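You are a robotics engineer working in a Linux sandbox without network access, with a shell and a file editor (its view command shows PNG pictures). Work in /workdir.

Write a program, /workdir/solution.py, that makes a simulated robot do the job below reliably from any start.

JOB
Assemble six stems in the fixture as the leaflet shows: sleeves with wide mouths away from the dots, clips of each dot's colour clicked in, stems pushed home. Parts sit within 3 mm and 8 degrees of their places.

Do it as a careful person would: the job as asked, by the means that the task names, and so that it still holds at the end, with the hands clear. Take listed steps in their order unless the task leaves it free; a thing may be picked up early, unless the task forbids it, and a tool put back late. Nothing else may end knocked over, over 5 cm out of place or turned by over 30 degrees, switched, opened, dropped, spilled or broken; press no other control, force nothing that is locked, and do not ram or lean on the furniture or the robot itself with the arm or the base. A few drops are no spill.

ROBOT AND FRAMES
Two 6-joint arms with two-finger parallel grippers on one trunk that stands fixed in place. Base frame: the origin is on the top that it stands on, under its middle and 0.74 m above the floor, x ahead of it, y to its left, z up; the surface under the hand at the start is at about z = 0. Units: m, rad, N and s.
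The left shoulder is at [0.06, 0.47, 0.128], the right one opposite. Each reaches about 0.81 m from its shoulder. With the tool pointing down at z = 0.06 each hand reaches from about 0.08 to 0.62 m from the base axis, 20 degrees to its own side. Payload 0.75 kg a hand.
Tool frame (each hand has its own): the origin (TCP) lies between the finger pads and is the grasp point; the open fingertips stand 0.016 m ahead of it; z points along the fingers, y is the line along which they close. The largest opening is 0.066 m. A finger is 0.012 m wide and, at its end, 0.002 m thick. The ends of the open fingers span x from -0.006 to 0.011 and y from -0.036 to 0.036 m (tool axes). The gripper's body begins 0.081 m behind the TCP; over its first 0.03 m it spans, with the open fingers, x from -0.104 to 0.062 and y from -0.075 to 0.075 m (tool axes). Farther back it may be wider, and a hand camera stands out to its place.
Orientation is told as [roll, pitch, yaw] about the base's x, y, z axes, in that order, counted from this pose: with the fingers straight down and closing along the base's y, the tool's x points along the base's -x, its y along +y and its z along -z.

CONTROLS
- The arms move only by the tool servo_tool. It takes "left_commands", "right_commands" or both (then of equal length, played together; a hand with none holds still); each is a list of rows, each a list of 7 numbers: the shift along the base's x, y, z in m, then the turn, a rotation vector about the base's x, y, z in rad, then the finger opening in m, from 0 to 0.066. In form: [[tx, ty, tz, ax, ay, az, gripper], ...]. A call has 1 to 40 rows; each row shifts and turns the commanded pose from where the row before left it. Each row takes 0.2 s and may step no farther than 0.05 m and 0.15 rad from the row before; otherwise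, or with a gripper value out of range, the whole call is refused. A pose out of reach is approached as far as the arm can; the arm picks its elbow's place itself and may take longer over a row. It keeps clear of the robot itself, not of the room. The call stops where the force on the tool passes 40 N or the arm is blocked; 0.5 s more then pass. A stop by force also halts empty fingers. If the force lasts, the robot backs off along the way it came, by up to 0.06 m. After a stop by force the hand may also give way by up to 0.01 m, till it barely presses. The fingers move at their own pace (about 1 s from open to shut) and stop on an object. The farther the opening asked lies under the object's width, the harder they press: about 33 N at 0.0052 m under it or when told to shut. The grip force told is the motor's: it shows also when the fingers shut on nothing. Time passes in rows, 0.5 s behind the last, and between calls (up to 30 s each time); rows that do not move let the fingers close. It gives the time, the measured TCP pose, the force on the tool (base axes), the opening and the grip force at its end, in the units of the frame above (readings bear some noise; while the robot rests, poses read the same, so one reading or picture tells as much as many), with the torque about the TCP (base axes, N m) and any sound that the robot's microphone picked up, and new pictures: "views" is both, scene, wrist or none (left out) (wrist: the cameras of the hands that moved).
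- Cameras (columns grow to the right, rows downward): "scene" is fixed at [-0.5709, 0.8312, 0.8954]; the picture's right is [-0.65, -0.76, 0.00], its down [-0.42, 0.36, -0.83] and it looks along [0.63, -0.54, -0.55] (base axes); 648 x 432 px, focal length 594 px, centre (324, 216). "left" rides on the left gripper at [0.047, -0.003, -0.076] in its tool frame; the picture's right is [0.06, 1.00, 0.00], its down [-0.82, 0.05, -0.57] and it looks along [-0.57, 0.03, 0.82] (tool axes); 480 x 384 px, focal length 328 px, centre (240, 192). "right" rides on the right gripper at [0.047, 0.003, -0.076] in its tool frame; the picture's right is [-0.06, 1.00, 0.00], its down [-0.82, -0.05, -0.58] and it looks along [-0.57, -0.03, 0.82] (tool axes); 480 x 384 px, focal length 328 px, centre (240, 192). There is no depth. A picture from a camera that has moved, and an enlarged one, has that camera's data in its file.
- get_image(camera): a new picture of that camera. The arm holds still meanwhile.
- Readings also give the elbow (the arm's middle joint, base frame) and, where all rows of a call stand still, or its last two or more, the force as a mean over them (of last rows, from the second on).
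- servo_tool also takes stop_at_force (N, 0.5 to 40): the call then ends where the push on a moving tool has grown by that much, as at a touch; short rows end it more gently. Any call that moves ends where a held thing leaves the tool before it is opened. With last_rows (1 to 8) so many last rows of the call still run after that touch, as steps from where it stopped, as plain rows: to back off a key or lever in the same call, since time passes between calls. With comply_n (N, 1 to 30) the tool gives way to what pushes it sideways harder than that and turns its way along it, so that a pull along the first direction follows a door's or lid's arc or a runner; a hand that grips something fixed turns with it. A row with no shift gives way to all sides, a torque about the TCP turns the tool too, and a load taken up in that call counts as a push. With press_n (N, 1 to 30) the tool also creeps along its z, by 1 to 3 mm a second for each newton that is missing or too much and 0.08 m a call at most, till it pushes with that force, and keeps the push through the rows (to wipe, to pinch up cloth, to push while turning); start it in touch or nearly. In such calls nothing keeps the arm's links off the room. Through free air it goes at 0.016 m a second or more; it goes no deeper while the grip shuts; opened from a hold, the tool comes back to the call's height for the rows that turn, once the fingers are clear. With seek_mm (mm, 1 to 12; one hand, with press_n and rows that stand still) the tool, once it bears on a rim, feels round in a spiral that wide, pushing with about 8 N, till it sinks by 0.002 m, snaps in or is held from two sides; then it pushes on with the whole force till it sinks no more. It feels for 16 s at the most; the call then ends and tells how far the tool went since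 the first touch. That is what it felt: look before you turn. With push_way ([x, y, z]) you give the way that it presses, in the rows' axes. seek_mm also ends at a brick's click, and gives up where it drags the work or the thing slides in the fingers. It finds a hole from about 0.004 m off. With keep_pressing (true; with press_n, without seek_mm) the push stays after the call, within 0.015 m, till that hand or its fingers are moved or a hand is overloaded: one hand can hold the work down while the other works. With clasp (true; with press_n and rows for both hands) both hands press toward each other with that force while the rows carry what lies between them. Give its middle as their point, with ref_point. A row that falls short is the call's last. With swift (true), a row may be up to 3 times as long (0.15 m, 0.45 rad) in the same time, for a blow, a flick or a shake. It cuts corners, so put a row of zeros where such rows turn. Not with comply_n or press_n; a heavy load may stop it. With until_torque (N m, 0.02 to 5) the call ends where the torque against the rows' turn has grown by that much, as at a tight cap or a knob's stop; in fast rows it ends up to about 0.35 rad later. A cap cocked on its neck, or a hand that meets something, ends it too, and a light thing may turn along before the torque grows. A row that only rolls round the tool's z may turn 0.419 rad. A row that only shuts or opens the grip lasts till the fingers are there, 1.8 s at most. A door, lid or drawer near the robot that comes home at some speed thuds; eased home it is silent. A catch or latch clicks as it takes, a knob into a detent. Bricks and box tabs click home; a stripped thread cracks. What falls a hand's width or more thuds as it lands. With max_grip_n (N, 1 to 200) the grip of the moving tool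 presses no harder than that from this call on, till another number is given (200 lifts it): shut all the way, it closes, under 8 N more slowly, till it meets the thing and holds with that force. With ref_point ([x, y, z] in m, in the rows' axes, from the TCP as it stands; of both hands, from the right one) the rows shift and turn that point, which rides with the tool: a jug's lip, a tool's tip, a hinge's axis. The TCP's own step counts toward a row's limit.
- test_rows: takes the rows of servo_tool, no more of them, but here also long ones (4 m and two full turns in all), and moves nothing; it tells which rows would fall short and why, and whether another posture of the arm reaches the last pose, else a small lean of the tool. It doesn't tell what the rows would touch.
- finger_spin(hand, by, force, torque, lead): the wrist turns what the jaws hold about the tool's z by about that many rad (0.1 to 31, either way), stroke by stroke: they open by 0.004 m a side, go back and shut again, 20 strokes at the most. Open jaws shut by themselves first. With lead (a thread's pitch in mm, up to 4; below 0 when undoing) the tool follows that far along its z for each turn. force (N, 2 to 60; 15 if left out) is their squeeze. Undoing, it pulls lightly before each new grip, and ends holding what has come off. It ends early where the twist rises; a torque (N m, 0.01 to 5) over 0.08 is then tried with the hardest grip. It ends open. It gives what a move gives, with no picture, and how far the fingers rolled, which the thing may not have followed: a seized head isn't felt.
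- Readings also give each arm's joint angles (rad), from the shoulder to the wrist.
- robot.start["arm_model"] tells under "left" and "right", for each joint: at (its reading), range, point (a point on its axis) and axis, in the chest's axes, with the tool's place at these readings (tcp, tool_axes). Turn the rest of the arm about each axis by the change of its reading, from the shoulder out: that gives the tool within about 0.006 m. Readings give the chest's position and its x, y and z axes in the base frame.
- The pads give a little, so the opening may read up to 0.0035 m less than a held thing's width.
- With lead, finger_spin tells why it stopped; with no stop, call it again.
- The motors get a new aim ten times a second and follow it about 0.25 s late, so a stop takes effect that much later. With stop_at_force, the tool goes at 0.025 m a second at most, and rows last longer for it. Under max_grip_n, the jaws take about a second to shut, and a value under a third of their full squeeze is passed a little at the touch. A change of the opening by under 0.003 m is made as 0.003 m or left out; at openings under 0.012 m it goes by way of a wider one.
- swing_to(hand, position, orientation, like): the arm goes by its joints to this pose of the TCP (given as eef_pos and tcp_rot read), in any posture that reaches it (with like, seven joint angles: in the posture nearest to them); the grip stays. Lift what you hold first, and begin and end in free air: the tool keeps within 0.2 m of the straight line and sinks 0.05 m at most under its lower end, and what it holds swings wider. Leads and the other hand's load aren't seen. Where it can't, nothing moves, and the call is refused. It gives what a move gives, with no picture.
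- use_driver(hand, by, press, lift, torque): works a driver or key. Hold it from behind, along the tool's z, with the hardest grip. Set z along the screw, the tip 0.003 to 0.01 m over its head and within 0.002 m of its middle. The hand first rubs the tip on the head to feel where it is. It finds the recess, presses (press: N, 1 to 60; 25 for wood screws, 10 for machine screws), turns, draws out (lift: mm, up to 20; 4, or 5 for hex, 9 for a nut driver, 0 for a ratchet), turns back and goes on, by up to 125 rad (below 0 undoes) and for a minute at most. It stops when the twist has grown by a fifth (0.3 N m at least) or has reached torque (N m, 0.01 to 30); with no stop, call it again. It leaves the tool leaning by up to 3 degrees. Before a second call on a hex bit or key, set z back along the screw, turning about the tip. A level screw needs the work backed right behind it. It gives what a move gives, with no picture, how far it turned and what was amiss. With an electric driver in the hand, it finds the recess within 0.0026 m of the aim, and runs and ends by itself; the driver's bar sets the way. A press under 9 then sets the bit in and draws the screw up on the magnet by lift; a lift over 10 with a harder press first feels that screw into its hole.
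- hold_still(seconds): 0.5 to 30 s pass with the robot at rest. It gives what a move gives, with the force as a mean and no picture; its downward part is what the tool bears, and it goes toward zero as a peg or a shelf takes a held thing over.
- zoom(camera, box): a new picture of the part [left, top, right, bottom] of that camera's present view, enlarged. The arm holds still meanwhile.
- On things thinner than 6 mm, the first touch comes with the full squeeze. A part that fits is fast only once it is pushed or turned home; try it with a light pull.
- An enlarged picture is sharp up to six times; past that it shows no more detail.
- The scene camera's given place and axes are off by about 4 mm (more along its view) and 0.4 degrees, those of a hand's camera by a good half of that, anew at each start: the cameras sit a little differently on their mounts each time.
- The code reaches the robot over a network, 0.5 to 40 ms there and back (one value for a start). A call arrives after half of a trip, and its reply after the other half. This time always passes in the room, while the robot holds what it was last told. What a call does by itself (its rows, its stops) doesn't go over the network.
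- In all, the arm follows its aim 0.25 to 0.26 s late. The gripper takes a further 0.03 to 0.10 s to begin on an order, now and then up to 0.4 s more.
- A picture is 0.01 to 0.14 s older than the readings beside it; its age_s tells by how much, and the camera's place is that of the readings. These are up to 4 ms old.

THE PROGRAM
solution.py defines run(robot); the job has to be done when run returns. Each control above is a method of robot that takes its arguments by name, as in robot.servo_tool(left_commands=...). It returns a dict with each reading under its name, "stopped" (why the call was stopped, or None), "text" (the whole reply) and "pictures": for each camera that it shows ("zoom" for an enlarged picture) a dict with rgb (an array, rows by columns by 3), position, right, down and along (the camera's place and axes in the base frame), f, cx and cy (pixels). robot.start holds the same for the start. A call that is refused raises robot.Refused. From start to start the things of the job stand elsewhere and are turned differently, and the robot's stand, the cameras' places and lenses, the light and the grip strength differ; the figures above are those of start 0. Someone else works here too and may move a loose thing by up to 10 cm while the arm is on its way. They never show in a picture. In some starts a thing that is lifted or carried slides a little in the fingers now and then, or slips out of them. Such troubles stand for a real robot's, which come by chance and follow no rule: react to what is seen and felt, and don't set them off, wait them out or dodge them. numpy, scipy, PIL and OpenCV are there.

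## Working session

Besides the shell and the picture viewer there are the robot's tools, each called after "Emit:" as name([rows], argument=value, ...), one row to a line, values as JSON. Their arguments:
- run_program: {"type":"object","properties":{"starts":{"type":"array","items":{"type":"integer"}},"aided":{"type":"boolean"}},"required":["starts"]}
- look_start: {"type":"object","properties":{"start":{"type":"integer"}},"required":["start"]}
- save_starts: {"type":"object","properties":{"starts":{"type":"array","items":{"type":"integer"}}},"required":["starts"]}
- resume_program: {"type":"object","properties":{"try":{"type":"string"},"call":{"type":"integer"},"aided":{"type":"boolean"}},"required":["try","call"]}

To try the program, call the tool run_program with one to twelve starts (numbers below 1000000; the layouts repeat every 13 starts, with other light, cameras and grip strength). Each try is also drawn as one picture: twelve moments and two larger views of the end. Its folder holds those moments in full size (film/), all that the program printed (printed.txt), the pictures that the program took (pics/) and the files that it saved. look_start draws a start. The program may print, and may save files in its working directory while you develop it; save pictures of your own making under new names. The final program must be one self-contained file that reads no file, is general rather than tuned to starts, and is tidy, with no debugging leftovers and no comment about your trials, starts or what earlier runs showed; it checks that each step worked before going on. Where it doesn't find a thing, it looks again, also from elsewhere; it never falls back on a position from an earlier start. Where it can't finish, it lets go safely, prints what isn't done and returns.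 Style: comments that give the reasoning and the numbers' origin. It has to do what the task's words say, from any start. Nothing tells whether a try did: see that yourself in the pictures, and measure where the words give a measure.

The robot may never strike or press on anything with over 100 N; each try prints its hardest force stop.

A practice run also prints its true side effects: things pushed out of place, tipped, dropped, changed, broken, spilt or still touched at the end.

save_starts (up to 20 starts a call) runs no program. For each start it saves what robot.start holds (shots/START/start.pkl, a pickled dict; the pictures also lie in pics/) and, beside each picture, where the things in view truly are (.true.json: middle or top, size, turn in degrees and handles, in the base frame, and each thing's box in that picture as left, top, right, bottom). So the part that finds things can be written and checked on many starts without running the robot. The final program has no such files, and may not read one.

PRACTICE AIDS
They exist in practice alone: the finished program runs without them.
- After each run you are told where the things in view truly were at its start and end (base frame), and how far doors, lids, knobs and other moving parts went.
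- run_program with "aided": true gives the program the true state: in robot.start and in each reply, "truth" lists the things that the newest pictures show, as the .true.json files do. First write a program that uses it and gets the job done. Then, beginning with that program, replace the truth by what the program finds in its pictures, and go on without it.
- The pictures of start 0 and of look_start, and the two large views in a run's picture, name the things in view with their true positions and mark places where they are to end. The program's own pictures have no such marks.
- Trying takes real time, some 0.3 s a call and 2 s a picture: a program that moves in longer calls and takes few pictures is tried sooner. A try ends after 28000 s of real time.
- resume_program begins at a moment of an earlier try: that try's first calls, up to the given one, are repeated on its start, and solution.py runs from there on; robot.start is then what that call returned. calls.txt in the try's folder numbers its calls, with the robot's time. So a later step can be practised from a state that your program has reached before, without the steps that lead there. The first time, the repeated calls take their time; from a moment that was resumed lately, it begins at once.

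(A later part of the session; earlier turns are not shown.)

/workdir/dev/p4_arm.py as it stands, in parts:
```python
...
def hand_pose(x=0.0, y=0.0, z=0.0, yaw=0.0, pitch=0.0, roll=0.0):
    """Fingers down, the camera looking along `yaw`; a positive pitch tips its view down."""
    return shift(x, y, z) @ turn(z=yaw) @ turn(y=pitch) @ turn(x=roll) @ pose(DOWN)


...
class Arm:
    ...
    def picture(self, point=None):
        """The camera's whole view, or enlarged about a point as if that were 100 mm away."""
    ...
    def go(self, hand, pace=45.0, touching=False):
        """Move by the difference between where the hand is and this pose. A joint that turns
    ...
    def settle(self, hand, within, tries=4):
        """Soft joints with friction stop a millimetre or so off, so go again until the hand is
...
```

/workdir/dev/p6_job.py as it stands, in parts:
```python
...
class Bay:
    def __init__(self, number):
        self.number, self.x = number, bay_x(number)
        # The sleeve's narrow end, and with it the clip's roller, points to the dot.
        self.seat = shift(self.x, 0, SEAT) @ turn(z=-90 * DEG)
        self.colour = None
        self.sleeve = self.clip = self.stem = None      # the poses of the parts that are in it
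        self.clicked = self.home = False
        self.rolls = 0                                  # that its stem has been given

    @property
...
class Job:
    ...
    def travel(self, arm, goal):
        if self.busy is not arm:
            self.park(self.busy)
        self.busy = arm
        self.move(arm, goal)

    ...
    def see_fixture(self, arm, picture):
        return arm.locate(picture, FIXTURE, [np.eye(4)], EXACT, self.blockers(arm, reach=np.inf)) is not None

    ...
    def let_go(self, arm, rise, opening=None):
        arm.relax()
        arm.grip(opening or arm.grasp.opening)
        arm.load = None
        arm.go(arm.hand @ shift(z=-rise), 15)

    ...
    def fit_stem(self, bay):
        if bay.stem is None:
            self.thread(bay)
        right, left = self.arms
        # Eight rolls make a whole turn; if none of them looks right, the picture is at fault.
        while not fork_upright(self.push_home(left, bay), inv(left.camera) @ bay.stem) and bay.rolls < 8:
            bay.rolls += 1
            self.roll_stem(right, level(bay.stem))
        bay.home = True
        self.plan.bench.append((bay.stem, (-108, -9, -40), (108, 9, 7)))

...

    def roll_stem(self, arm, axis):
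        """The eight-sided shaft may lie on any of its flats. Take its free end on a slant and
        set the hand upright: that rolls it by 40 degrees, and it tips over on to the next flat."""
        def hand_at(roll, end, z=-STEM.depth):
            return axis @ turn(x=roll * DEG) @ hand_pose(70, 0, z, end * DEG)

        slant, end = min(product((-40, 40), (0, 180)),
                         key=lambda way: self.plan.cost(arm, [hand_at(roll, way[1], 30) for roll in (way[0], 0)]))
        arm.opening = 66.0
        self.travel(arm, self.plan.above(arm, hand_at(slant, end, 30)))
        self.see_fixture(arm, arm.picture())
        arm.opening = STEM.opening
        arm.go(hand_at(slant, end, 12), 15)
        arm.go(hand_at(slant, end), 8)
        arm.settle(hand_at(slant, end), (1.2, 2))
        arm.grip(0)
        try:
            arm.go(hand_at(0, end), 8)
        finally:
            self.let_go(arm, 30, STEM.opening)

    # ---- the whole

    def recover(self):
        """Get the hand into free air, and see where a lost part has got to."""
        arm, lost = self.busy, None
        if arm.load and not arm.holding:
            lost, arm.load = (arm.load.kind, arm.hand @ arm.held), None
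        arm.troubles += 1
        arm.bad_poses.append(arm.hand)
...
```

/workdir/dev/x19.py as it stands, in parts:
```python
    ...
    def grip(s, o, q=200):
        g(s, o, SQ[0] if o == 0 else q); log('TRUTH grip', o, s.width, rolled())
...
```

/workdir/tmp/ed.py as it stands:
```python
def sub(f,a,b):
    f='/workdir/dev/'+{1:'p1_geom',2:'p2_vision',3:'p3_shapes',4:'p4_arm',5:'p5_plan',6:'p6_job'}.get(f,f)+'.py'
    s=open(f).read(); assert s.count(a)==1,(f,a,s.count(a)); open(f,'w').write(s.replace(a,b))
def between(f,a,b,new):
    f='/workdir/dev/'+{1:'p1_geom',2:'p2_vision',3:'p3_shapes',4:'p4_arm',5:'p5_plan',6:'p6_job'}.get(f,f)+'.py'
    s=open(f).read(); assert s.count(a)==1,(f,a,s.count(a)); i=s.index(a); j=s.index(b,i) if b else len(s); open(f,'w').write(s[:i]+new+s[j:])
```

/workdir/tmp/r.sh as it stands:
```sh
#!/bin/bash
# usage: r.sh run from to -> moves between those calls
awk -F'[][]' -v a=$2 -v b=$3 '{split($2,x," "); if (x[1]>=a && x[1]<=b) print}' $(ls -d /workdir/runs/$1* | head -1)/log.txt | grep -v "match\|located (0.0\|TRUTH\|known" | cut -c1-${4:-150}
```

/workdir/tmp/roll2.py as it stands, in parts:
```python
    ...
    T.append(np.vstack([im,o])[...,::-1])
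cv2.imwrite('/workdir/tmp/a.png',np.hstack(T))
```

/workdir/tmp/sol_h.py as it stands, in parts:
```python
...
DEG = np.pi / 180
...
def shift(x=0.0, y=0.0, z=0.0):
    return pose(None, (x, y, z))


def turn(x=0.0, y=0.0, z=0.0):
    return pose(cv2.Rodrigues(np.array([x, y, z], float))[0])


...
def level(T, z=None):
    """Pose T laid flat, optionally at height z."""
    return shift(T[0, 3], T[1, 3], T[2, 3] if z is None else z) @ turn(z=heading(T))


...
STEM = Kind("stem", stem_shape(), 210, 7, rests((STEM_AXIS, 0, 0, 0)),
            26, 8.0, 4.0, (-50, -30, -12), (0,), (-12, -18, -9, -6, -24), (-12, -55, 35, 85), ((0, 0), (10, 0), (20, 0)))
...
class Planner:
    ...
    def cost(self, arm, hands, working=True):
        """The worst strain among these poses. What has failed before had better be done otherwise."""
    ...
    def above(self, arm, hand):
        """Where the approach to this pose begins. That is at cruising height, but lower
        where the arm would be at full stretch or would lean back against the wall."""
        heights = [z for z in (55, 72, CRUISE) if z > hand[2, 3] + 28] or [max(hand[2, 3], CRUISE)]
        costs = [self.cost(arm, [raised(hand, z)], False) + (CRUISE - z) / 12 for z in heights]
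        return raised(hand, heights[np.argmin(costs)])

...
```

```bash
cd /workdir; grep -E "TRUTH|MISHAP|ERROR" runs/055_start160/log.txt | cut -c1-260
```

```text
[1048 1568s] TRUTH before let go [([387, -31, 40], 0), ([436, 39, 42], 91), ([195, -31, 40], 0), ([340, -31, 40], 0), ([291, -31, 40], 0), ([242, -31, 40], 0)]
[1072 1605s] TRUTH before let go [([387, -31, 40], 0), ([436, -32, 48], 47), ([195, -31, 40], 0), ([340, -31, 40], 0), ([291, -31, 40], 0), ([242, -31, 40], 0)]
[1076 1608s] TRUTH after roll [([387, -31, 40], 0), ([436, -30, 40], 45), ([195, -31, 40], 0), ([340, -31, 40], 0), ([291, -31, 40], 0), ([242, -31, 40], 0)]
[1097 1646s] TRUTH before let go [([387, -31, 40], 0), ([433, -31, 47], 7), ([195, -31, 40], 0), ([340, -31, 40], 0), ([291, -31, 40], 0), ([242, -31, 40], 0)]
[1101 1650s] TRUTH after roll [([387, -31, 40], 0), ([436, -30, 40], 37), ([195, -31, 40], 0), ([340, -31, 40], 0), ([291, -31, 40], 0), ([242, -31, 40], 0)]
[1121 1687s] TRUTH before let go [([387, -31, 40], 0), ([436, -32, 48], 88), ([195, -31, 40], 0), ([340, -31, 40], 0), ([291, -31, 40], 0), ([242, -31, 40], 0)]
[1125 1690s] TRUTH after roll [([387, -31, 40], 0), ([435, -30, 40], 90), ([195, -31, 40], 0), ([340, -31, 40], 0), ([291, -31, 40], 0), ([242, -31, 40], 0)]
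[1145 1728s] TRUTH before let go [([387, -31, 40], 0), ([434, -31, 40], 135), ([195, -31, 40], 0), ([340, -31, 40], 0), ([291, -31, 40], 0), ([242, -31, 40], 0)]
[1149 1731s] TRUTH after roll [([387, -31, 40], 0), ([434, -31, 40], 135), ([195, -31, 40], 0), ([340, -31, 40], 0), ([291, -31, 40], 0), ([242, -31, 40], 0)]
[1169 1768s] TRUTH before let go [([387, -31, 40], 0), ([433, -31, 47], 174), ([195, -31, 40], 0), ([340, -31, 40], 0), ([291, -31, 40], 0), ([242, -31, 40], 0)]
[1173 1772s] TRUTH after roll [([387, -31, 40], 0), ([435, -30, 40], 180), ([195, -31, 40], 0), ([340, -31, 40], 0), ([291, -31, 40], 0), ([242, -31, 40], 0)]
[1186 1792s] TRUTH end [([387, -31, 40], 0), ([436, -31, 40], 180), ([195, -31, 40], 0), ([340, -31, 40], 0), ([291, -31, 40], 0), ([242, -31, 40], 0)]
[1196 1812s] TRUTH before let go [([387, -31, 40], 0), ([437, -31, 48], 136), ([195, -31, 40], 0), ([340, -31, 40], 0), ([291, -31, 40], 0), ([242, -31, 40], 0)]
[1200 1815s] TRUTH after roll [([387, -31, 40], 0), ([435, -30, 40], 135), ([195, -31, 40], 0), ([340, -31, 40], 0), ([291, -31, 40], 0), ([242, -31, 40], 0)]
[1211 1829s] TRUTH before let go [([387, -31, 40], 0), ([438, -28, 47], 93), ([195, -31, 40], 0), ([340, -31, 40], 0), ([291, -31, 40], 0), ([242, -31, 40], 0)]
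[1215 1832s] TRUTH after roll [([387, -31, 40], 0), ([436, -27, 41], 90), ([195, -31, 40], 0), ([340, -31, 40], 0), ([291, -31, 40], 0), ([242, -31, 40], 0)]
[1222 1842s] TRUTH before let go [([387, -31, 40], 0), ([436, -27, 41], 90), ([194, -30, 46], 47), ([340, -31, 40], 0), ([291, -31, 40], 0), ([242, -31, 40], 0)]
[1226 1845s] TRUTH after roll [([387, -31, 40], 0), ([436, -27, 41], 90), ([195, -29, 40], 45), ([340, -31, 40], 0), ([291, -31, 40], 0), ([242, -31, 40], 0)]
[1233 1854s] TRUTH before let go [([387, -31, 40], 0), ([436, -27, 41], 90), ([194, -28, 45], 91), ([340, -31, 40], 0), ([291, -31, 40], 0), ([242, -31, 40], 0)]
[1237 1857s] TRUTH after roll [([387, -31, 40], 0), ([436, -27, 41], 90), ([195, -30, 40], 90), ([340, -31, 40], 0), ([291, -31, 40], 0), ([242, -31, 40], 0)]
[1244 1871s] TRUTH before let go [([387, -31, 40], 0), ([436, -27, 41], 90), ([195, -30, 40], 90), ([340, -31, 40], 0), ([291, -31, 44], 44), ([242, -31, 40], 0)]
[1248 1874s] TRUTH after roll [([387, -31, 40], 0), ([436, -27, 41], 90), ([195, -30, 40], 90), ([340, -31, 40], 0), ([292, -30, 40], 40), ([242, -31, 40], 0)]
[1257 1885s] TRUTH before let go [([387, -31, 40], 0), ([436, -27, 41], 90), ([195, -30, 40], 90), ([340, -31, 40], 0), ([290, -28, 45], 86), ([242, -31, 40], 0)]
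[1261 1888s] TRUTH after roll [([387, -31, 40], 0), ([436, -27, 41], 90), ([195, -30, 40], 90), ([340, -31, 40], 0), ([290, -28, 40], 90), ([242, -31, 40], 0)]
[1268 1898s] TRUTH before let go [([387, -31, 40], 0), ([436, -27, 41], 90), ([195, -30, 40], 90), ([339, -31, 43], 43), ([290, -28, 40], 90), ([242, -31, 40], 0)]
[1272 1901s] TRUTH after roll [([387, -31, 40], 0), ([436, -27, 41], 90), ([195, -30, 40], 90), ([340, -31, 40], 37), ([290, -28, 40], 90), ([242, -31, 40], 0)]
[1279 1911s] TRUTH before let go [([387, -31, 40], 0), ([436, -27, 41], 90), ([195, -30, 40], 90), ([339, -30, 43], 86), ([290, -28, 40], 90), ([242, -31, 40], 0)]
[1283 1914s] TRUTH after roll [([387, -31, 40], 0), ([436, -27, 41], 90), ([195, -30, 40], 90), ([338, -30, 40], 90), ([290, -28, 40], 90), ([242, -31, 40], 0)]
```

```bash
cd /workdir; tmp/r.sh 055_start160 1060 1076 200; sed -n '/^STEM/,+3p' dev/p5_plan.py; sed -n '/def stem_shape/,/^$/p' dev/p3_shapes.py
```

```text
[1060 1583s]   l 3 [-10.5 -17.2   4.6] g6  -> [433.7  79.4  57.4] F [-3.9, 10.7, 2.1] w5.6 
[1060 1583s]   lean [-0. -7.  0.] (119.9,80.1,33.9|0.2,-20.3,-90.3)
[1061 1584s]   l 5 [10.9 40.6 11.7] g6  -> [434.1  99.6  65.9] F [6.9, -7.0, -1.9] w5.5 
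[1061 1584s]   go (119.8,100.4,42.7|0.0,-20.0,-90.1) off [ 0.4 -0.4  0. ]
[1062 1586s]   l 4 [ 3.  -2.5 30.2] g6  -> [435.6  99.7  90.4] F [-0.2, 1.4, -3.6] w5.5 
[1062 1586s]   go (119.8,100.4,67.7|0.0,-20.0,-90.1) off [ 2.6  0.  -0.6]
[1063 1587s]   l 4 [ -2.9 -28.8  10.7] g66  -> [433.2  70.5 112.9] F [-7.6, 6.7, -2.4] w65.8 
[1063 1587s]   go (123.0,73.4,90.0|0.2,-19.9,-89.5) off [-2.1 -1.6 -0.8]
[1064 1587s]   located (120.4,-0.2,42.7|0.7,-0.1,-90.1) score 0.67 hand (121.0,71.9,89.3|-0.0,-19.9,-90.0)
[1064 1587s]   TRUE [('sleeve', [435, 1, 43], -90.0, 0), ('stem', [436, -31, 40], -90.0, 90), ('clip', [435, -2, 55], -90.0, 0)]
[1064 1587s]   located (121.8,-32.4,40.2|0.0,0.1,-90.7) score 0.60 hand (121.0,71.9,89.3|-0.0,-19.9,-90.0)
[1065 1593s]   l 16 [-15.4 359.8 116.9] g66  -> [421.3 425.8 227.5] F [0.8, 0.2, -1.8] w65.8 
[1065 1593s]   go (96.5,426.0,201.1|0.2,-0.1,0.3) off [ 7.2  0.5 10.6]
[1066 1598s]   r 20 [ -48.1  359.3 -143.4] g66  -> [371.9 -79.7  91.9] F [-2.9, -4.6, 0.3] w65.9 
[1066 1598s]   go (79.1,-101.9,90.0|-40.0,0.0,89.3) off [ -0.4   0.8 -14.1]
[1068 1600s]   r 5 [ 36.9  -4.  -27.7] g26  -> [405.3 -80.5  64.2] F [-3.3, -6.1, 2.0] w26.0 
[1068 1600s]   go (113.2,-102.3,49.3|-40.0,0.0,89.3) off [-0.5  0.7 -0.3]
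[1069 1601s]   r 4 [ 10.5  -0.6 -12.3] g26  -> [414.8 -81.2  51.7] F [-3.6, -4.8, 2.1] w26.0 
[1069 1601s]   go (123.5,-102.4,37.1|-40.0,0.0,89.3) off [-1.  -0.1 -0.3]
[1070 1603s]   r 1 [0. 0. 0.] g0 {'max_grip_n': 200} -> [416.2 -81.   52.3] F [-2.3, -5.1, 1.2] w7.8 
[1071 1605s]   r 9 [17.6 -8.5  0.9] g0  -> [431.2 -87.3  52.4] F [-7.0, -7.1, -1.4] w7.8 
[1071 1605s]   go (120.9,-102.4,36.2|0.0,0.0,89.3) off [-1.5  0.5 -0.7]
[1073 1606s]   r 1 [-1.8  0.8  4. ] g0  -> [430.9 -87.8  52.9] F [-5.4, -4.2, -0.9] w7.8 
[1074 1607s]   r 1 [0. 0. 0.] g26 {'max_grip_n': 200} -> [432.1 -86.7  53.1] F [1.4, 1.6, 0.0] w25.8 
[1075 1608s]   r 5 [ 2.1  2.6 39.7] g26  -> [433.6 -85.8  81.5] F [0.7, 0.3, -3.0] w25.8 
[1075 1608s]   go (120.1,-101.1,66.1|-0.4,0.3,89.0) off [ 1.5  0.7 -1.5]
STEM = Kind("stem", stem_shape(), 210, 7, rests((STEM_AXIS, 0, 0, 0)),
            26, 8.0, 4.0, (-50, -30, -12), (0,), (-12, -18, -9, -6, -24), (-12, -55, 35, 85), ((0, 0), (10, 0), (20, 0)))

# The normals of the flats that the pads line up with: every 45 degrees round a part, and its ends.
def stem_shape():
    """x runs from the forked head to the tip; the fork's slot is upright."""
    shape = Shape("orange", 90)
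    profile = [(108, 2.7), (106, 4.5), (-68.8, 4.5), (-72.3, 7.0), (-75.9, 5.8), (-85.0, 5.8)]
    for a, b, count in zip(profile, profile[1:], (2, 45, 2, 2, 4)):
        shape.tube(*a, *b, count)
    # The long sides say nothing about where the stem ends, so the few edges across it count more.
    shape.ring(108, 2.7, 30)
    shape.ring(106, 4.5, 50)
    shape.ring(-72.3, 7.0, 16, 90)
    for a, b, y0, y1, z, counts in ((-85.0, -92.9, -8.2, 8.2, 5.0, [2, 6, 2, 6]),       # the collar
                                    (-92.9, -108, 2.9, 7.25, 4.8, [5, 2, 5]),           # the prongs
                                    (-92.9, -108, -2.9, -7.25, 4.8, [5, 2, 5])):
        shape.box((a, y0, -z), (b, y1, z))
        for s in (-1, 1):
            shape.chain([(a, y0, s * z), (b, y0, s * z), (b, y1, s * z), (a, y1, s * z)], counts)
        for y in (y0, y1):
            shape.line((b, y, -z), (b, y, z), 3)
    return shape
```

```bash
cd /workdir; cat dev/p4_arm.py
```

```text
# ----------------------------------------------------------------------------- the arms
# The hand's frame has the tool's axes, with its origin between the fingertips.

FINGERTIPS = shift(3.8, 0, 16)
MOUNTS = {      # the cameras in the hand's frame, from the robot's description
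    "left": shift(43.2, -2.76, -91.5) @ turn(*np.array([-28.1, -26.43, 83.63]) * DEG),
    "right": shift(43.2, 2.76, -91.5) @ turn(*np.array([-26.86, -28.55, 90.23]) * DEG)}
JOINTS = [0, 1, 3, 4, 5, 6]     # of the seven readings; the third is a dummy
GIRTH = np.array([94, 50, 44, 38, 32, 26])      # radii round the forearm, from the elbow's housing on
SWING = (-1.13, 1.33)           # rad; beyond these test_rows says that the arm would meet the body

GAINS = np.array([80, 230, 230, 50, 50, 26]) * 1e3   # N mm / rad; the joints' stiffness
SLACK = np.array([4, 12, 8, 1.5, 3, 4]) * 1e-3      # rad; most of each joint's dead band by friction

# The readings are off by several degrees and millimetres. A Kalman filter learns why from
# every picture of a known thing. Its parts, with their standard deviations beforehand:
OFFSETS, SAG, WRIST, STAND, LOCAL = slice(0, 6), slice(6, 8), slice(8, 14), slice(14, 20), slice(20, 26)
DOUBT = np.r_[np.array([1.5, 1, 1, 2.5, 2.5, 2.5]) * DEG,    # each joint's zero
              np.array([1.0, 1.0]) * DEG,                    # shoulder and elbow at full stretch
              spread(2, 2, 2, 1, 1, 1),                      # the hand on its wrist
              spread(1, 1, 2, 0.1, 0.1, 0.1),                # the arm's base in the world
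              spread(0.6, 0.6, 0.8, 0.15, 0.15, 0.15)]       # the rest, which varies with posture

ENOUGH = 0.45       # a thing that is there scores 0.55 or more, a chance fit under 0.4

Sighting = namedtuple("Sighting", "pose in_camera score whole merit state doubt")


class Mishap(Exception):
    """A step did not go as planned; it may be tried again."""


def hand_pose(x=0.0, y=0.0, z=0.0, yaw=0.0, pitch=0.0, roll=0.0):
    """Fingers down, the camera looking along `yaw`; a positive pitch tips its view down."""
    return shift(x, y, z) @ turn(z=yaw) @ turn(y=pitch) @ turn(x=roll) @ pose(DOWN)


def split(step, pace):
    """A twist as rows of at most `pace` mm; none if it is next to nothing."""
    count = int(np.ceil(max(norm(step[:3]) / pace, norm(step[3:]) / 0.1) - 1e-3))
    return [step / max(count, 1)] * count


class Arm:
    def __init__(self, robot, side):
        self.robot, self.side = robot, side
        model, chest = robot.start["arm_model"][side], np.array(robot.start["chest position"])
        self.axes = np.array([np.array(model["axis"][j]) / norm(model["axis"][j]) for j in JOINTS])
        self.pivots = (np.array(model["point"])[JOINTS] + chest) * 1000
        self.limits = np.vstack([np.add(SWING, (-0.03, 0.03)), np.array(model["range"])[JOINTS[1:]]])
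        self.home_q = np.array(model["at"])[JOINTS]
        self.home = axes_pose(model["tool_axes"], (np.array(model["tcp"]) + chest) * 1000)
        self.wrist = apply(inv(self.home @ FINGERTIPS), self.pivots[4])     # in the hand's frame
        self.mount = MOUNTS[side]
        self.lens = None                    # any whole picture of this camera
        self.base = np.eye(4)               # the robot's base frame in the world
        self.state, self.doubt = np.zeros(26), np.diag(DOUBT ** 2)
        self.opening = 66.0                 # as last ordered
        self.q = self.home_q
        self.lead = np.zeros(6)             # how far each joint's aim is ahead of the joint
        self.load = None                    # the part between the fingers,
        self.held = self.grasp = None       # its pose in the hand's frame, how it was taken,
        self.troubles = 0                   # and the mishaps since
        self.sounds = ""
        self.balked = False                 # whether the last move was cut short by the robot's body
        self.bad_poses = []                 # of the hand, where something went wrong
        self._note(robot.start)

    # ---- where the hand is

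    def _note(self, reply):
        side = self.side
        q = np.array(reply[side + "_joint angles"])[JOINTS]
        # What the model can't explain fades over about half a radian of joint travel.
        keep = np.ones(26)
        keep[LOCAL] = np.exp(-norm(q - self.q) / 0.6)
        self.state = self.state * keep
        self.doubt = self.doubt * np.outer(keep, keep) + np.diag((1 - keep ** 2) * DOUBT ** 2)
        self.q = q
        R = Rotation.from_euler("xyz", reply[side + "_tcp_rot"]).as_matrix() @ DOWN
        # The pose is read more finely than the joints, so the difference is carried along.
        self.finer = gap(self._chain(q)[0], pose(R, np.array(reply[side + "_eef_pos"]) * 1000))
        self.width = reply[side + "_gripper_width"] * 1000
        self.force = self.base[:3, :3] @ reply[side + "_force"]

    def _chain(self, q):
        """The tool's pose in the base frame for these joint angles, and its Jacobian."""
        R, p, axes, pivots = np.eye(3), np.zeros(3), [], []
        for axis, pivot, angle in zip(self.axes, self.pivots, q - self.home_q):
            axes.append(R @ axis)
            pivots.append(R @ pivot + p)
            R = R @ cv2.Rodrigues(axis * angle)[0]
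            p = pivots[-1] - R @ pivot
        tool = pose(R, p) @ self.home
        return tool, np.vstack([np.cross(axes, tool[:3, 3] - pivots).T, np.transpose(axes)])

    def _true(self, q, state):
        """The hand's pose in the world when the joints read q."""
        bent = q + state[OFFSETS]
        bent[1:3] -= state[SAG] * self._chain(q)[1][2, 1:3] / 600      # by the weight's lever
        tool = nudge(self._chain(bent)[0], self.finer)
        return nudge(untwist(state[STAND]) @ self.base @ tool @ FINGERTIPS @ untwist(state[WRIST]), state[LOCAL])

    @property
    def hand(self):
        return self._true(self.q, self.state)

    @property
    def camera(self):
        return self.hand @ self.mount

    def forearm(self, q):
        """Points along it in the world, from the elbow (60 mm ahead of the shoulder and 300 mm
        above it when that joint reads 0) to the wrist."""
        swing = pose(None, self.pivots[1]) @ turn(z=q[0] * self.axes[0, 2])
        elbow = apply(swing @ turn(y=q[1]), (60, 0, 300))
        wrist = apply(self._chain(q)[0] @ FINGERTIPS, self.wrist)
        return apply(self.base, np.linspace(elbow, wrist, len(GIRTH)))

    def cramped(self, q):
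        """Whether the controls would stop short of this posture. They keep the roots of the
        fingers about 105 mm from the front of the arm's own turret."""
        turret = apply(shift(*self.pivots[0, :2]) @ turn(z=q[0] * self.axes[0, 2]), (39, 0, 76))
        roots = apply(self._chain(q)[0] @ FINGERTIPS, [(-4, -39, -75), (-4, 39, -75)])
        return np.linalg.norm(roots - turret, axis=1).min() < 108

    def anchor(self, base, loose):
        """Move the world's origin: the robot's base frame lies at this pose in it, this surely."""
        self.base = base
        self.doubt[STAND, STAND] += np.diag(loose ** 2)

    def joints_for(self, hand, near=None):
        """The joint readings that put the hand at this pose, or None. Without `near`, the
        search starts with the elbow up and the wrist's last joint in mid range."""
        q = near
        if near is None:
            here = apply(inv(self.base) @ hand, self.wrist) - self.pivots[1]
            q = np.array([np.arctan2(here[1], here[0]) * self.axes[0, 2], 0.3, 1.5, 0, 1.35, 0])
            if not SWING[0] - 0.15 < q[0] < SWING[1] + 0.15:
                return None
            q[5] = twist(inv(self._true(q, self.state)) @ hand)[5] * np.sign(self.axes[5] @ self.home[:3, 2])
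        for _ in range(25):
            error = gap(inv(self.base) @ self._true(q, self.state) @ inv(FINGERTIPS), inv(self.base) @ hand @ inv(FINGERTIPS))
            if norm(error[:3]) < 0.03 and norm(error[3:]) < 2e-4:
                q = np.r_[q[:5], np.angle(np.exp(1j * q[5]))]
                return q if (q > self.limits[:, 0]).all() and (q < self.limits[:, 1]).all() else None
            step = np.linalg.solve(self._chain(q + self.state[OFFSETS])[1], error)
            q = q + step / max(1, np.abs(step).max() / 0.4)
            if q[2] < 0.1:      # the elbow is straight: out of reach
                return None
        return None

    # ---- looking

    def picture(self, point=None):
        """The camera's whole view, or enlarged about a point as if that were 100 mm away."""
        if point is None:
            picture = Picture(self.robot.get_image(camera=self.side)["pictures"][self.side])
        else:
            point = apply(inv(self.camera), point)
            half = self.lens.size / 2 / np.clip(point[2] / 100, 1.1, 5)
            middle = np.clip(self.lens.project(point), half, self.lens.size - half)
            box = [int(round(edge)) for edge in (*(middle - half), *(middle + half))]
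            picture = Picture(self.robot.zoom(camera=self.side, box=box)["pictures"]["zoom"])
        for polygon in finger_shadows(self.width):
            picture.cover(apply(inv(self.mount), polygon))
        return picture

    def find_mount(self):
        """The camera sits a little differently each time; the open fingers show how."""
        picture = self.lens = Picture(self.robot.get_image(camera=self.side)["pictures"][self.side])
        match = Match(picture, finger_shape(self.width), inv(MOUNTS[self.side]),
                      np.diag(spread(2.5, 2, 3, 0.3, 0.3, 0.3) ** 2))
        if match.score > 0.6:
            self.mount = inv(match.pose)
        return match.score > 0.6

    def sight(self, picture, shape, guess, loose, blockers=(), rest=np.eye(4)):
        """Match a thing near the guess (a pose in the world; `loose` is its spread), from
        which it stands off by `rest`. The difference is shared between the thing and the
        filter, by how unsure each is."""
        def seen(x):
            return inv(self._true(self.q, self.state + x[:26]) @ self.mount) @ guess @ untwist(x[26:]) @ rest
        expected = seen(np.zeros(32))
        slopes = np.array([twist(inv(expected) @ seen(d)) for d in np.eye(32) * 1e-4]).T / 1e-4
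        doubt = block_diag(self.doubt, np.diag(loose ** 2))
        joint = slopes @ doubt @ slopes.T + np.diag(spread(0.1, 0.1, 0.1, 0.03, 0.03, 0.03) ** 2)
        view = inv(self.camera)
        match = Match(picture, shape, expected, joint, [(s, view @ T) for s, T in blockers])
        gain, x = doubt @ slopes.T @ np.linalg.inv(joint), np.zeros(32)
        for _ in range(3):
            x = gain @ (twist(inv(seen(x)) @ match.pose) + slopes @ x)
        shrink = match.information @ np.linalg.inv(np.eye(6) + joint @ match.information)
        return Sighting(guess @ untwist(x[26:]) @ rest, match.pose, match.score * (match.seen >= 25), match.whole,
                        max(match.merit, 0), self.state + x[:26], (doubt - doubt @ slopes.T @ shrink @ slopes @ doubt)[:26, :26])

    def believe(self, sighting):
        """The thing's pose in the world, or None. If it is there, the filter learns from it."""
        if sighting.score < ENOUGH:
            return None
        self.state, self.doubt = sighting.state, sighting.doubt
        self.base, self.state[STAND] = untwist(self.state[STAND]) @ self.base, 0
        return sighting.pose

    def locate(self, picture, shape, guesses, loose, blockers=()):
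        return self.believe(max((self.sight(picture, shape, guess, loose, blockers) for guess in guesses), key=lambda s: s.merit))

    def locate_held(self, picture, shape, guess, loose, slides):
        """The same for a thing between the fingers; poses are in the hand's frame. It pivots about
        the pads. It is taken to have slid down or tipped `slides` times as far if that fits clearly better."""
        lever = np.eye(6)
        lever[:3, 3:] = np.cross(inv(guess)[:3, 3] * (1, 0, 0), np.eye(3)).T
        matches = {s: Match(picture, shape, inv(self.mount) @ guess, lever @ np.diag((loose * (1, 1, s, 1, s, 1)) ** 2) @ lever.T)
                   for s in {1, slides}}
        match = matches[slides if matches[slides].merit > 1.1 * matches[1].merit else 1]
        return self.mount @ match.pose if match.score >= ENOUGH - 0.05 and match.seen >= 20 else None

    def follow_tip(self, picture):
        """A stem may have tipped in the fingers, which shows at its far end alone. So raise its
        model about the pads until the top of the tip leaves the stem's colour, which at this
        grazing angle pales to that of wood."""
        pads = shift(inv(self.held)[0, 3])
        for pitch in np.arange(15, -20, -0.2) * DEG:
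            held = self.held @ pads @ turn(y=pitch) @ inv(pads)
            top = apply(inv(self.mount) @ held, [(106.5, y, 4.3) for y in (-2, 0, 2)])
            if picture.share("orange", top) + picture.share("wood", top) == 0:
                return held
        return self.held

    def aimed(self, hand, point):
        """This pose slid sideways until the point shows just short of the fingertips, in the
        part of the picture that the fingers leave free (5 to 25 degrees off the hand's z)."""
        eye, ray = apply(hand, self.mount[:3, 3]), hand[:3, :3] @ (-np.tan(17 * DEG), 0, 1)
        return shift(*(point - eye - ray * (point[2] - eye[2]) / ray[2])) @ hand

    # ---- moving

    def along(self, start, goal):
        """Hand poses and joints about every 40 mm or 0.25 rad of the way that `go` takes."""
        q0, q1 = self.joints_for(start), self.joints_for(goal)
        if q0 is None or q1 is None:
            yield goal, None
            return
        count, q = int(max(norm(gap(start, goal)[:3]) / 40, np.abs(q1 - q0).max() / 0.25)) + 1, q0
        for t in np.arange(1, count + 1) / count:
            hand = pose(self._true(q0 + t * (q1 - q0), self.state)[:3, :3], start[:3, 3] + t * gap(start, goal)[:3])
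            q = self.joints_for(hand, q)
            yield hand, q

    def _steps(self, q0, q1, pace):
        """A straight line for the tool, turned as the joints would turn it, so that the
        wrist goes round the way that it can. `pace` is in mm a row."""
        first, last = self._chain(q0)[0], self._chain(q1)[0]
        count = int(max(norm(last[:3, 3] - first[:3, 3]) / pace, np.abs(q1 - q0).max() / 0.2)) + 1
        while True:
            path = [pose(self._chain(q0 + t * (q1 - q0))[0][:3, :3], first[:3, 3] + t * (last[:3, 3] - first[:3, 3]))
                    for t in np.linspace(0, 1, count + 1)]
            steps = np.array([gap(a, b) for a, b in zip(path, path[1:])])
            if np.linalg.norm(steps[:, 3:], axis=1).max() < 0.14:       # the controls allow 0.15
                return steps
            count += 1 + count // 10

    def _send(self, steps, **options):
        """Play these steps. What the joints don't follow of them is kept in mind as lead."""
        rows = [[*map(float, step[:3] / 1000), *map(float, step[3:]), self.opening / 1000] for step in steps]
        self.lead = self.lead + np.linalg.solve(self._chain(self.q)[1], sum(steps, np.zeros(6)))
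        for i in range(0, len(rows), 40):
            before = self.q
            reply = self.robot.servo_tool(**{self.side + "_commands": rows[i:i + 40]}, views="none", **options)
            self._note(reply)
            self.sounds += str(reply.get("heard") or "")
            self.lead -= self.q - before
            self.balked = "out of reach" in reply["text"]
            if self.balked:
                self.lead = np.clip(self.lead, -SLACK, SLACK)
            if reply["stopped"]:
                self.lead = np.zeros(6)
                self.check_grip()
                raise Mishap(f"the {self.side} arm was stopped")

    def go(self, hand, pace=45.0, touching=False):
        """Move by the difference between where the hand is and this pose. A joint that turns
        back first gets its dead band on top, or the hand would swerve by several mm. In free
        air, what is then still missing is put down to gravity; in touch it is strain, which
        the next move takes off again."""
        before = self.q
        q = self.joints_for(hand, before if norm(gap(self.hand, hand)[3:]) < 0.5 else None)
        if q is None:
            raise Mishap(f"the {self.side} arm can't reach")
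        steps = self._steps(before, q, pace)
        first, last = self._chain(before)[1], self._chain(q)[1]
        going, ending = (np.linalg.solve(J, step) * len(steps) for J, step in ((first, steps[0]), (last, steps[-1])))
        early = np.where(np.abs(going) > 0.002, np.sign(going) * SLACK, np.clip(self.lead, -SLACK, SLACK))
        late = np.where(np.abs(ending) > 0.02, np.sign(ending) * SLACK, early)
        # The arm trails its rows and a picture may be 0.14 s old, so still rows let it come to rest.
        still = np.zeros((1 + (pace > 20), 6))
        self._send([*split(first @ (early - self.lead), 25), *steps, *split(last @ (late - early), 25), *still])
        self.lead = q + late - self.q
        if self.balked or not (touching or self.resting):
            self.lead = np.where(np.abs(self.q - before) > 0.005, late, np.clip(self.lead, -SLACK, SLACK))
        if norm(gap(self.hand, hand)[:3]) > (5 if self.balked and pace < 20 else 30):
            raise Mishap(f"the {self.side} arm did not get there")

    def relax(self):
        """Take off all strain, lest the hand spring aside when the fingers open."""
        self._send(split(self._chain(self.q)[1] @ -self.lead, 25))

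    def sink(self, hand, pace=4.0, touching=False):
        """A short, nearly vertical move. The wrist takes out the level error by tilting the hand
        a fraction of a degree, so that the big joints with their wide dead bands need not turn back."""
        now, upright = apply(self.hand, self.wrist), apply(hand, self.wrist)
        tilt = np.cross(upright - hand[:3, 3], (now - upright) * (1, 1, 0)) / norm(self.wrist) ** 2
        self.go(nudge(hand, np.r_[0, 0, 0, tilt * min(1, 1.2 * DEG / (norm(tilt) + 1e-9))]), pace, touching)

    def settle(self, hand, within, tries=4):
        """Soft joints with friction stop a millimetre or so off, so go again until the hand is
        close enough. `within` holds the tolerances across the table and in height. False if
        it comes to rest on something instead."""
        for _ in range(tries):
            error = gap(self.hand, hand)
            if self.resting or (norm(error[:2]) < within[0] and abs(error[2]) < within[1]):
                break
            # A height that is good enough is left alone.
            self.sink(shift(z=-error[2] * (abs(error[2]) < within[1])) @ hand, 8)
        free = not self.resting
        if not free:
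            self.relax()
        return free

    def feel(self, way, distance, step=3.0):
        """Advance in steps until the hand touches, and take the last push back. Friction alone
        makes for up to 3 mm of lag or 4 N, but only a touch makes for both, once a first step
        has taken up the joints' dead bands."""
        self.go(shift(*way * 2) @ self.hand, 8)
        start, force, ordered = self.hand[:3, 3], self.force, 0.0
        while ordered < distance:
            self._send([np.r_[self.base[:3, :3].T @ way * step, 0, 0, 0]])
            ordered += step
            lag = ordered - (self.hand[:3, 3] - start) @ way
            if lag + (force - self.force) @ way / 2 > 5:
                return self._send([np.r_[self.base[:3, :3].T @ way * -lag, 0, 0, 0]])

    def lean(self, force):
        """Push with this much more force, until the next `go`. The arm is five times softer
        sideways than outwards, so each joint is wound up by its own share of the load."""
        J = self._chain(self.q)[1]
        force = self.base[:3, :3].T @ force
        lever = (self._chain(self.q)[0] @ FINGERTIPS)[:3, 3] - self._chain(self.q)[0][:3, 3]
        self._send(split(J @ (J.T @ np.r_[force, np.cross(lever, force)] / GAINS), 8))

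    def grip(self, opening, squeeze=200):
        """Open or shut. A row that only changes the grip lasts until the fingers are there."""
        self.opening = float(opening)
        self._send(np.zeros((1, 6)), max_grip_n=squeeze)

    def take(self, part, held, grasp):
        self.load, self.held, self.grasp, self.troubles = part, held, grasp, 0

    @property
    def holding(self):
        return self.width > 4       # half of the thinnest part

    @property
    def resting(self):
        return self.force[2] > 8    # in free air, friction reads as 6 N upwards at most

    def check_grip(self):
        if self.load and not self.holding:
            raise Mishap(f"the {self.load.kind.name} has slipped out")
```

```bash
cd /workdir; cat > tmp/e.py <<'EOF'
import sys; sys.path.insert(0,'/workdir/tmp')
from ed import *
sub(6, """        self.rolls = 0                                  # that its stem has been given
""", """        self.rolls, self.rolling = 0, None              # how often its stem has been rolled, and which way
""")
sub(6, """            bay.rolls += 1
            self.roll_stem(right, level(bay.stem))
""", """            self.roll_stem(right, bay)
""")
between(6, "    def roll_stem(self, arm, axis):", "    # ---- the whole", '''    def roll_stem(self, arm, bay):
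        """The eight-sided shaft may lie on any of its flats. Take its free end on a slant and
        set the hand upright: that rolls it by 40 degrees, and it tips over on to the next flat."""
        def hand_at(roll, end, z=-STEM.depth):
            return level(bay.stem) @ turn(x=roll * DEG) @ hand_pose(70, 0, z, end * DEG)

        bay.rolls += 1
        slant, end = bay.rolling = bay.rolling or min(
            product((-40, 40), (0, 180)), key=lambda way: self.plan.cost(arm, [hand_at(roll, way[1], 30) for roll in (way[0], 0)]))
        arm.opening = 66.0
        self.travel(arm, self.plan.above(arm, hand_at(slant, end, 30)))
        self.see_fixture(arm, arm.picture())
        arm.opening = STEM.opening
        arm.go(hand_at(slant, end, 12), 15)
        arm.go(hand_at(slant, end), 8)
        arm.settle(hand_at(slant, end), (1.2, 2))
        arm.grip(0)
        try:
            arm.go(shift(z=-2) @ hand_at(0, end), 8)        # a little low, since the lower finger has lifted it
        finally:
            self.let_go(arm, 30, STEM.opening)

''')
EOF
python3 tmp/e.py; sed -n 283,395p dev/p6_job.py
```

```text
        more in the way the fuller it gets; then the awkward ones, since the near bays leave more choice."""
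        plan, options = self.plan, []
        for part in [part for part in plan.loose if part.kind is kind]:
            grasp, arm = plan.useful_grasp(part, self.holds[kind.name], 8)
            urgency = 200 * (part.floor is None) + 100 * (not part.upright) + 50 * part.handled + 30 * (abs(part.pose[1, 3]) < 170)
            options.append((urgency + (grasp.cost if arm else -1), part, grasp, arm))
        for _, part, grasp, arm in sorted(options, key=lambda option: -option[0]):
            if arm is None:
                grasp, arm = plan.grasp(part, dict.fromkeys(self.arms, makeshifts(kind)))
            if arm:
                return part, grasp, arm
            plan.loose.remove(part)
        return None

    def pick(self, part, grasp, arm):
        """One try at taking a part. It is looked at twice on the way down, as it may have been moved."""
        planned, rest, arm.opening = part.frame, part.rest, 66.0
        self.travel(arm, self.plan.above(arm, planned @ grasp.hand))
        # How far it may be off in height, roll and pitch. A clip's size tells little of its height.
        tilts = (0.3, 0.5, 0.3) if part.floor is not None else (0.3, 8, 8) if part.small else (2, 8, 4)
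        for first in (True, False):
            picture = arm.picture(part.pose[:3, 3] if part.small else None)
            if first:
                # Among the fixture's many edges a wrong way round fits more easily by chance.
                habit = 2 if part.floor is None else 1.05
                place = arm.believe(self.identify(arm, picture, part, spread(7, 7, *tilts, 4 + 4 * part.small), habit))
            else:
                place = arm.believe(arm.sight(picture, part.kind.shape, part.frame, spread(2, 2, *tilts, 2), (), inv(part.frame) @ part.pose))
            if place is None:
                self.plan.loose.remove(part)
                arm.bad_poses.append(arm.hand)
                return self.find_lost(arm, part.kind, part.pose)
            part.put(place)
            if (part.rest is not rest or not near(part.frame, planned, spread(15, 15, 15, 8, 8, 8))
                    or self.plan.cost(arm, [part.frame @ grasp.hand]) == np.inf):
                return None         # to be planned anew
            if first:
                arm.go(part.frame @ grasp.hand @ shift(z=-30))
        self.close_on(part, grasp, arm)

    def close_on(self, part, grasp, arm):
        kind, hand = part.kind, part.frame @ grasp.hand
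        part.score = 0          # it may get shoved now, so any later sighting of it is better
        arm.opening = grasp.opening
        for back in (16, 9):
            if not arm.resting:
                arm.go(hand @ shift(z=-back), 8)
        # A thin rod's picture tells little about its height, so the table is felt for instead.
        feeling = kind is STEM and part.floor == 0
        if not arm.settle(hand @ shift(z=-9), (3, 6) if feeling else (1.5, 3)):
            raise Mishap(f"something is in the way to the {kind.name}")
        if feeling:
            arm.feel(hand[:3, 2], 20)
            part.pose = shift(z=apply(arm.hand, fingers(grasp.opening))[:, 2].min() - 0.3) @ part.pose
        else:
            arm.go(hand, 8)
            # A slanting finger may meet the table early; that will do for a thick part.
            if not arm.settle(hand, (1.5, 1.2), 3) and arm.hand[2, 3] - hand[2, 3] > kind.width / 4:
                raise Mishap(f"the fingers don't get down beside the {kind.name}")
        # A clip weighs next to nothing. Should it slip under the full squeeze, it would shoot off the table.
        arm.grip(0, 8 if part.small else 200)
        if not (kind.fits(arm.width) if grasp.square else arm.holding):
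            arm.grip(grasp.opening)
            raise Mishap(f"the fingers did not close on the {kind.name}")
        self.plan.loose.remove(part)
        arm.take(part, pinched(inv(arm.hand) @ part.pose), grasp)
        arm.go(shift(z=16) @ arm.hand, 15)
        arm.go(self.plan.above(arm, hand), 25)

    def put_down(self, arm, holds):
        """Lay the load where it can be taken with one of these holds, if any are given."""
        part = self.plan.handy_spot(arm, holds)
        if part is None:
            raise Mishap(f"there is no room to put the {arm.load.kind.name} down")
        hand = part.pose @ inv(arm.held)
        self.travel(arm, self.plan.above(arm, hand))
        arm.go(hand @ shift(z=-20), 25)
        arm.check_grip()
        self.lower(arm, shift(z=0.5) @ hand)
        self.let_go(arm, 30)
        part.handled = True
        self.plan.loose.append(part)

    def lower(self, arm, hand):
        arm.go(shift(z=8) @ hand, 8)
        arm.go(shift(z=3) @ hand, 4)
        arm.settle(hand, (6, 1), 3)

    def fetch(self, kind, places):
        """The arm that holds a part of this kind ready for these places; it fetches one unless
        it still does. One that has given trouble twice is put down and taken afresh."""
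        self.holds[kind.name] = self.plan.holds(kind, places)
        for _ in range(16):
            arm = self.busy
            if arm.load and arm.load.kind is kind and arm.grasp.square and arm.troubles < 2:
                return arm
            if arm.load:
                self.put_down(arm, self.holds[arm.load.kind.name])
            choice = self.choose(kind)
            if choice:
                self.pick(*choice)
            else:
                self.search(kind)
        raise Mishap(f"no {kind.name} can be taken")

    def see_load(self, arm, picture, loose):
        arm.check_grip()
        kind, arm.held = arm.load.kind, pinched(arm.held)
        if not kind.fits(arm.width):
            arm.grasp = arm.grasp._replace(square=False)
            raise Mishap(f"the {kind.name} has turned in the fingers")
        # The fingers hide too much of a clip to tell a slide from a chance fit, but it can't be far off.
        held = arm.locate_held(picture, kind.shape, arm.follow_tip(picture) if kind is STEM else arm.held, loose,
```

```bash
cd /workdir; grep -E "STEP|MISHAP|CHOSE" runs/054_start160/log.txt | cut -c1-170 | head -70
```

```text
[66 162s] STEP sleeve 0 real 542s
[66 162s]  CHOSE ('sleeve', '(85.5,-497.5,12.5|0.0,0.0,-13.9)', 'right', 6.2, '(0.1,0.0,-5.3|0.0,8.0,0.0)', 'square')
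[91 229s] STEP clip 0 real 727s
[91 229s]  CHOSE ('red clip', '(-133.6,-218.3,20.0|0.0,0.0,-94.7)', 'right', 2.1, '(0.0,0.0,-2.0|0.0,0.0,0.0)', 'square')
[103 246s] MISHAP the fingers did not close on the red clip
[109 251s]  CHOSE ('red clip', '(-134.7,-216.8,20.0|0.0,0.0,-93.0)', 'right', 3.4, '(-0.7,0.0,-1.3|0.0,-8.0,180.0)', 'square')
[131 280s] MISHAP the clip has not clicked in
[133 281s]  CHOSE ('red clip', '(-120.1,-0.2,57.4|6.4,-5.7,-88.9)', 'left', 0.1, '(1.4,0.0,-0.6|0.0,-16.0,0.0)', 'square')
[143 303s] MISHAP the fingers did not close on the red clip
[145 305s]  CHOSE ('red clip', '(-121.1,-0.6,57.4|3.6,8.4,-85.9)', 'right', 0.0, '(-2.0,0.0,-0.0|0.0,-23.0,180.0)', 'square')
[182 356s] STEP stem 0 real 848s
[182 356s]  CHOSE ('stem', '(-69.4,298.4,5.5|0.0,0.0,-90.1)', 'left', 6.6, '(-48.7,0.0,-3.2|0.0,-9.0,0.0)', 'square')
[200 382s] MISHAP the left arm was stopped
[203 386s] MISHAP the stem has slipped out
[209 393s]  CHOSE ('stem', '(-219.6,194.5,5.5|0.0,0.0,129.7)', 'left', 4.1, '(-48.3,0.0,-3.0|0.0,-12.0,0.0)', 'square')
[213 407s]  CHOSE ('stem', '(-219.8,195.1,5.5|0.0,0.0,129.6)', 'left', 7.1, '(-27.5,0.0,-2.5|0.0,-18.0,0.0)', 'square')
[263 470s] STEP sleeve 1 real 965s
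[263 470s]  CHOSE ('sleeve', '(-26.3,-340.3,12.5|0.0,0.0,178.7)', 'right', 1.3, '(1.6,0.0,-6.0|0.0,0.0,180.0)', 'square')
[287 508s] STEP sleeve 2 real 1001s
[287 508s]  CHOSE ('sleeve', '(174.4,-407.8,12.5|0.0,0.0,161.4)', 'right', 0.0, '(1.6,0.0,-6.0|0.0,0.0,180.0)', 'square')
[310 544s] STEP sleeve 3 real 1041s
[310 544s]  CHOSE ('sleeve', '(66.8,-237.3,12.5|0.0,0.0,-33.1)', 'right', 0.0, '(0.1,0.0,-5.3|0.0,8.0,0.0)', 'square')
[336 583s] STEP sleeve 4 real 1073s
[336 583s]  CHOSE ('sleeve', '(-48.1,-195.1,12.5|0.0,0.0,-82.7)', 'right', 0.0, '(-1.4,0.0,-4.6|0.0,16.0,0.0)', 'square')
[362 619s] STEP sleeve 5 real 1108s
[362 619s]  CHOSE ('sleeve', '(-312.7,-273.9,12.5|0.0,0.0,98.5)', 'right', 15.9, '(1.6,-1.0,1.0|45.0,0.0,0.0)', 'SHUNT')
[373 644s] MISHAP the sleeve has slipped out
[377 650s]  CHOSE ('sleeve', '(-338.4,-272.4,12.5|0.0,0.0,98.3)', 'right', 19.1, '(1.6,-1.9,1.9|46.0,-10.5,-10.7)', 'SHUNT')
[386 669s] MISHAP the sleeve has slipped out
[390 675s]  CHOSE ('sleeve', '(-337.3,-269.4,12.5|0.0,0.0,101.9)', 'right', 21.4, '(1.6,-1.9,1.9|46.0,-10.5,-10.7)', 'SHUNT')
[409 712s]  CHOSE ('sleeve', '(-25.3,-248.6,13.2|-42.0,0.0,102.6)', 'right', 5.6, '(1.6,-1.1,-1.7|-33.0,0.0,0.0)', 'SHUNT')
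[432 743s]  CHOSE ('sleeve', '(-43.7,-253.7,12.5|0.0,0.0,102.1)', 'right', 0.2, '(-2.7,0.0,-4.0|0.0,-23.0,180.0)', 'square')
[456 782s] STEP clip 1 real 1262s
[456 782s]  CHOSE ('blue clip', '(-141.9,-296.0,20.0|0.0,0.0,-92.5)', 'right', 4.2, '(1.4,-0.0,-0.6|0.0,16.0,180.0)', 'square')
[488 822s] STEP clip 2 real 1289s
[488 822s]  CHOSE ('green clip', '(-139.7,-330.9,20.0|0.0,0.0,-92.4)', 'right', 2.3, '(2.3,-0.0,0.3|0.0,28.0,180.0)', 'SHUNT')
[506 847s]  CHOSE ('green clip', '(-65.7,-293.0,3.5|0.0,0.0,-93.6)', 'right', 1.7, '(0.7,-0.0,-1.3|0.0,8.0,180.0)', 'square')
[538 884s] STEP clip 3 real 1329s
[538 884s]  CHOSE ('blue clip', '(-136.6,-255.2,20.0|0.0,0.0,-93.1)', 'right', 4.3, '(0.0,0.0,-2.0|0.0,0.0,180.0)', 'square')
[567 918s] STEP clip 4 real 1351s
[567 918s]  CHOSE None
[592 960s]  CHOSE None
[609 992s]  CHOSE ('green clip', '(-141.9,-368.0,20.0|0.0,0.0,-93.0)', 'right', 5.4, '(2.3,-0.0,0.3|0.0,28.0,180.0)', 'SHUNT')
[627 1018s]  CHOSE ('green clip', '(-67.7,-400.9,3.5|0.0,0.0,-93.4)', 'right', 2.9, '(-0.7,0.0,-1.3|0.0,8.0,0.0)', 'square')
[661 1068s] STEP clip 5 real 1444s
[661 1068s]  CHOSE ('red clip', '(-131.5,-181.6,20.0|0.0,0.0,-94.4)', 'right', 4.7, '(-1.4,0.0,-0.6|0.0,16.0,0.0)', 'square')
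[689 1101s] MISHAP the clip has not clicked in
[691 1102s]  CHOSE ('red clip', '(119.7,-2.9,57.4|-11.7,-2.9,-89.4)', 'right', 0.0, '(-2.5,0.0,0.5|0.0,30.0,0.0)', 'square')
[724 1146s] STEP stem 1 real 1496s
[724 1146s]  CHOSE ('stem', '(167.5,375.1,5.5|0.0,0.0,113.8)', 'left', 0.0, '(-48.3,0.0,-3.0|0.0,-12.0,0.0)', 'square')
[774 1217s] STEP stem 2 real 1531s
[774 1217s]  CHOSE ('stem', '(59.6,315.3,5.5|0.0,0.0,-94.9)', 'left', 0.0, '(-48.3,0.0,-3.0|0.0,-12.0,0.0)', 'square')
[822 1280s] STEP stem 3 real 1563s
[822 1280s]  CHOSE ('stem', '(-1.6,244.8,5.5|0.0,0.0,-92.6)', 'left', 0.0, '(-48.3,0.0,-3.0|0.0,-12.0,0.0)', 'square')
[870 1341s] STEP stem 4 real 1593s
[870 1341s]  CHOSE ('stem', '(-109.8,287.8,5.5|0.0,0.0,-91.2)', 'left', 1.7, '(-14.1,0.0,-2.7|0.0,15.0,0.0)', 'SHUNT')
[893 1370s]  CHOSE ('stem', '(-108.0,265.9,5.5|0.0,0.0,-120.9)', 'left', 1.7, '(-46.7,0.0,-2.0|0.0,-24.0,0.0)', 'square')
[898 1376s]  CHOSE ('stem', '(-114.7,251.1,5.5|0.0,0.0,-120.4)', 'left', 2.6, '(-46.7,0.0,-2.0|0.0,-24.0,0.0)', 'square')
[929 1414s] MISHAP the stem is stuck
[947 1438s] MISHAP the stem is stuck
[957 1451s]  CHOSE ('stem', '(74.4,195.2,5.5|0.0,0.0,-59.6)', 'left', 0.0, '(-48.3,0.0,-3.0|0.0,-12.0,0.0)', 'square')
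[960 1454s]  CHOSE ('stem', '(60.6,218.6,5.5|0.0,0.0,119.6)', 'left', 1.3, '(-48.3,0.0,-3.0|0.0,-12.0,0.0)', 'square')
[962 1460s]  CHOSE ('stem', '(58.9,221.2,5.5|0.0,0.0,-60.4)', 'left', 0.0, '(-48.3,0.0,-3.0|0.0,-12.0,0.0)', 'square')
[1010 1523s] STEP stem 5 real 1683s
[1010 1523s]  CHOSE None
[1012 1528s]  CHOSE ('stem', '(-121.6,174.1,5.5|0.0,0.0,-58.8)', 'left', 4.1, '(-29.2,0.0,-3.5|0.0,-6.0,0.0)', 'square')
[1086 1632s] MISHAP the sleeve does not sit in its cradle
[1088 1635s]  CHOSE ('sleeve', '(121.0,-1.1,44.7|24.6,1.1,-90.7)', 'left', 0.5, '(3.1,-0.0,-5.3|0.0,8.0,180.0)', 'square')
```

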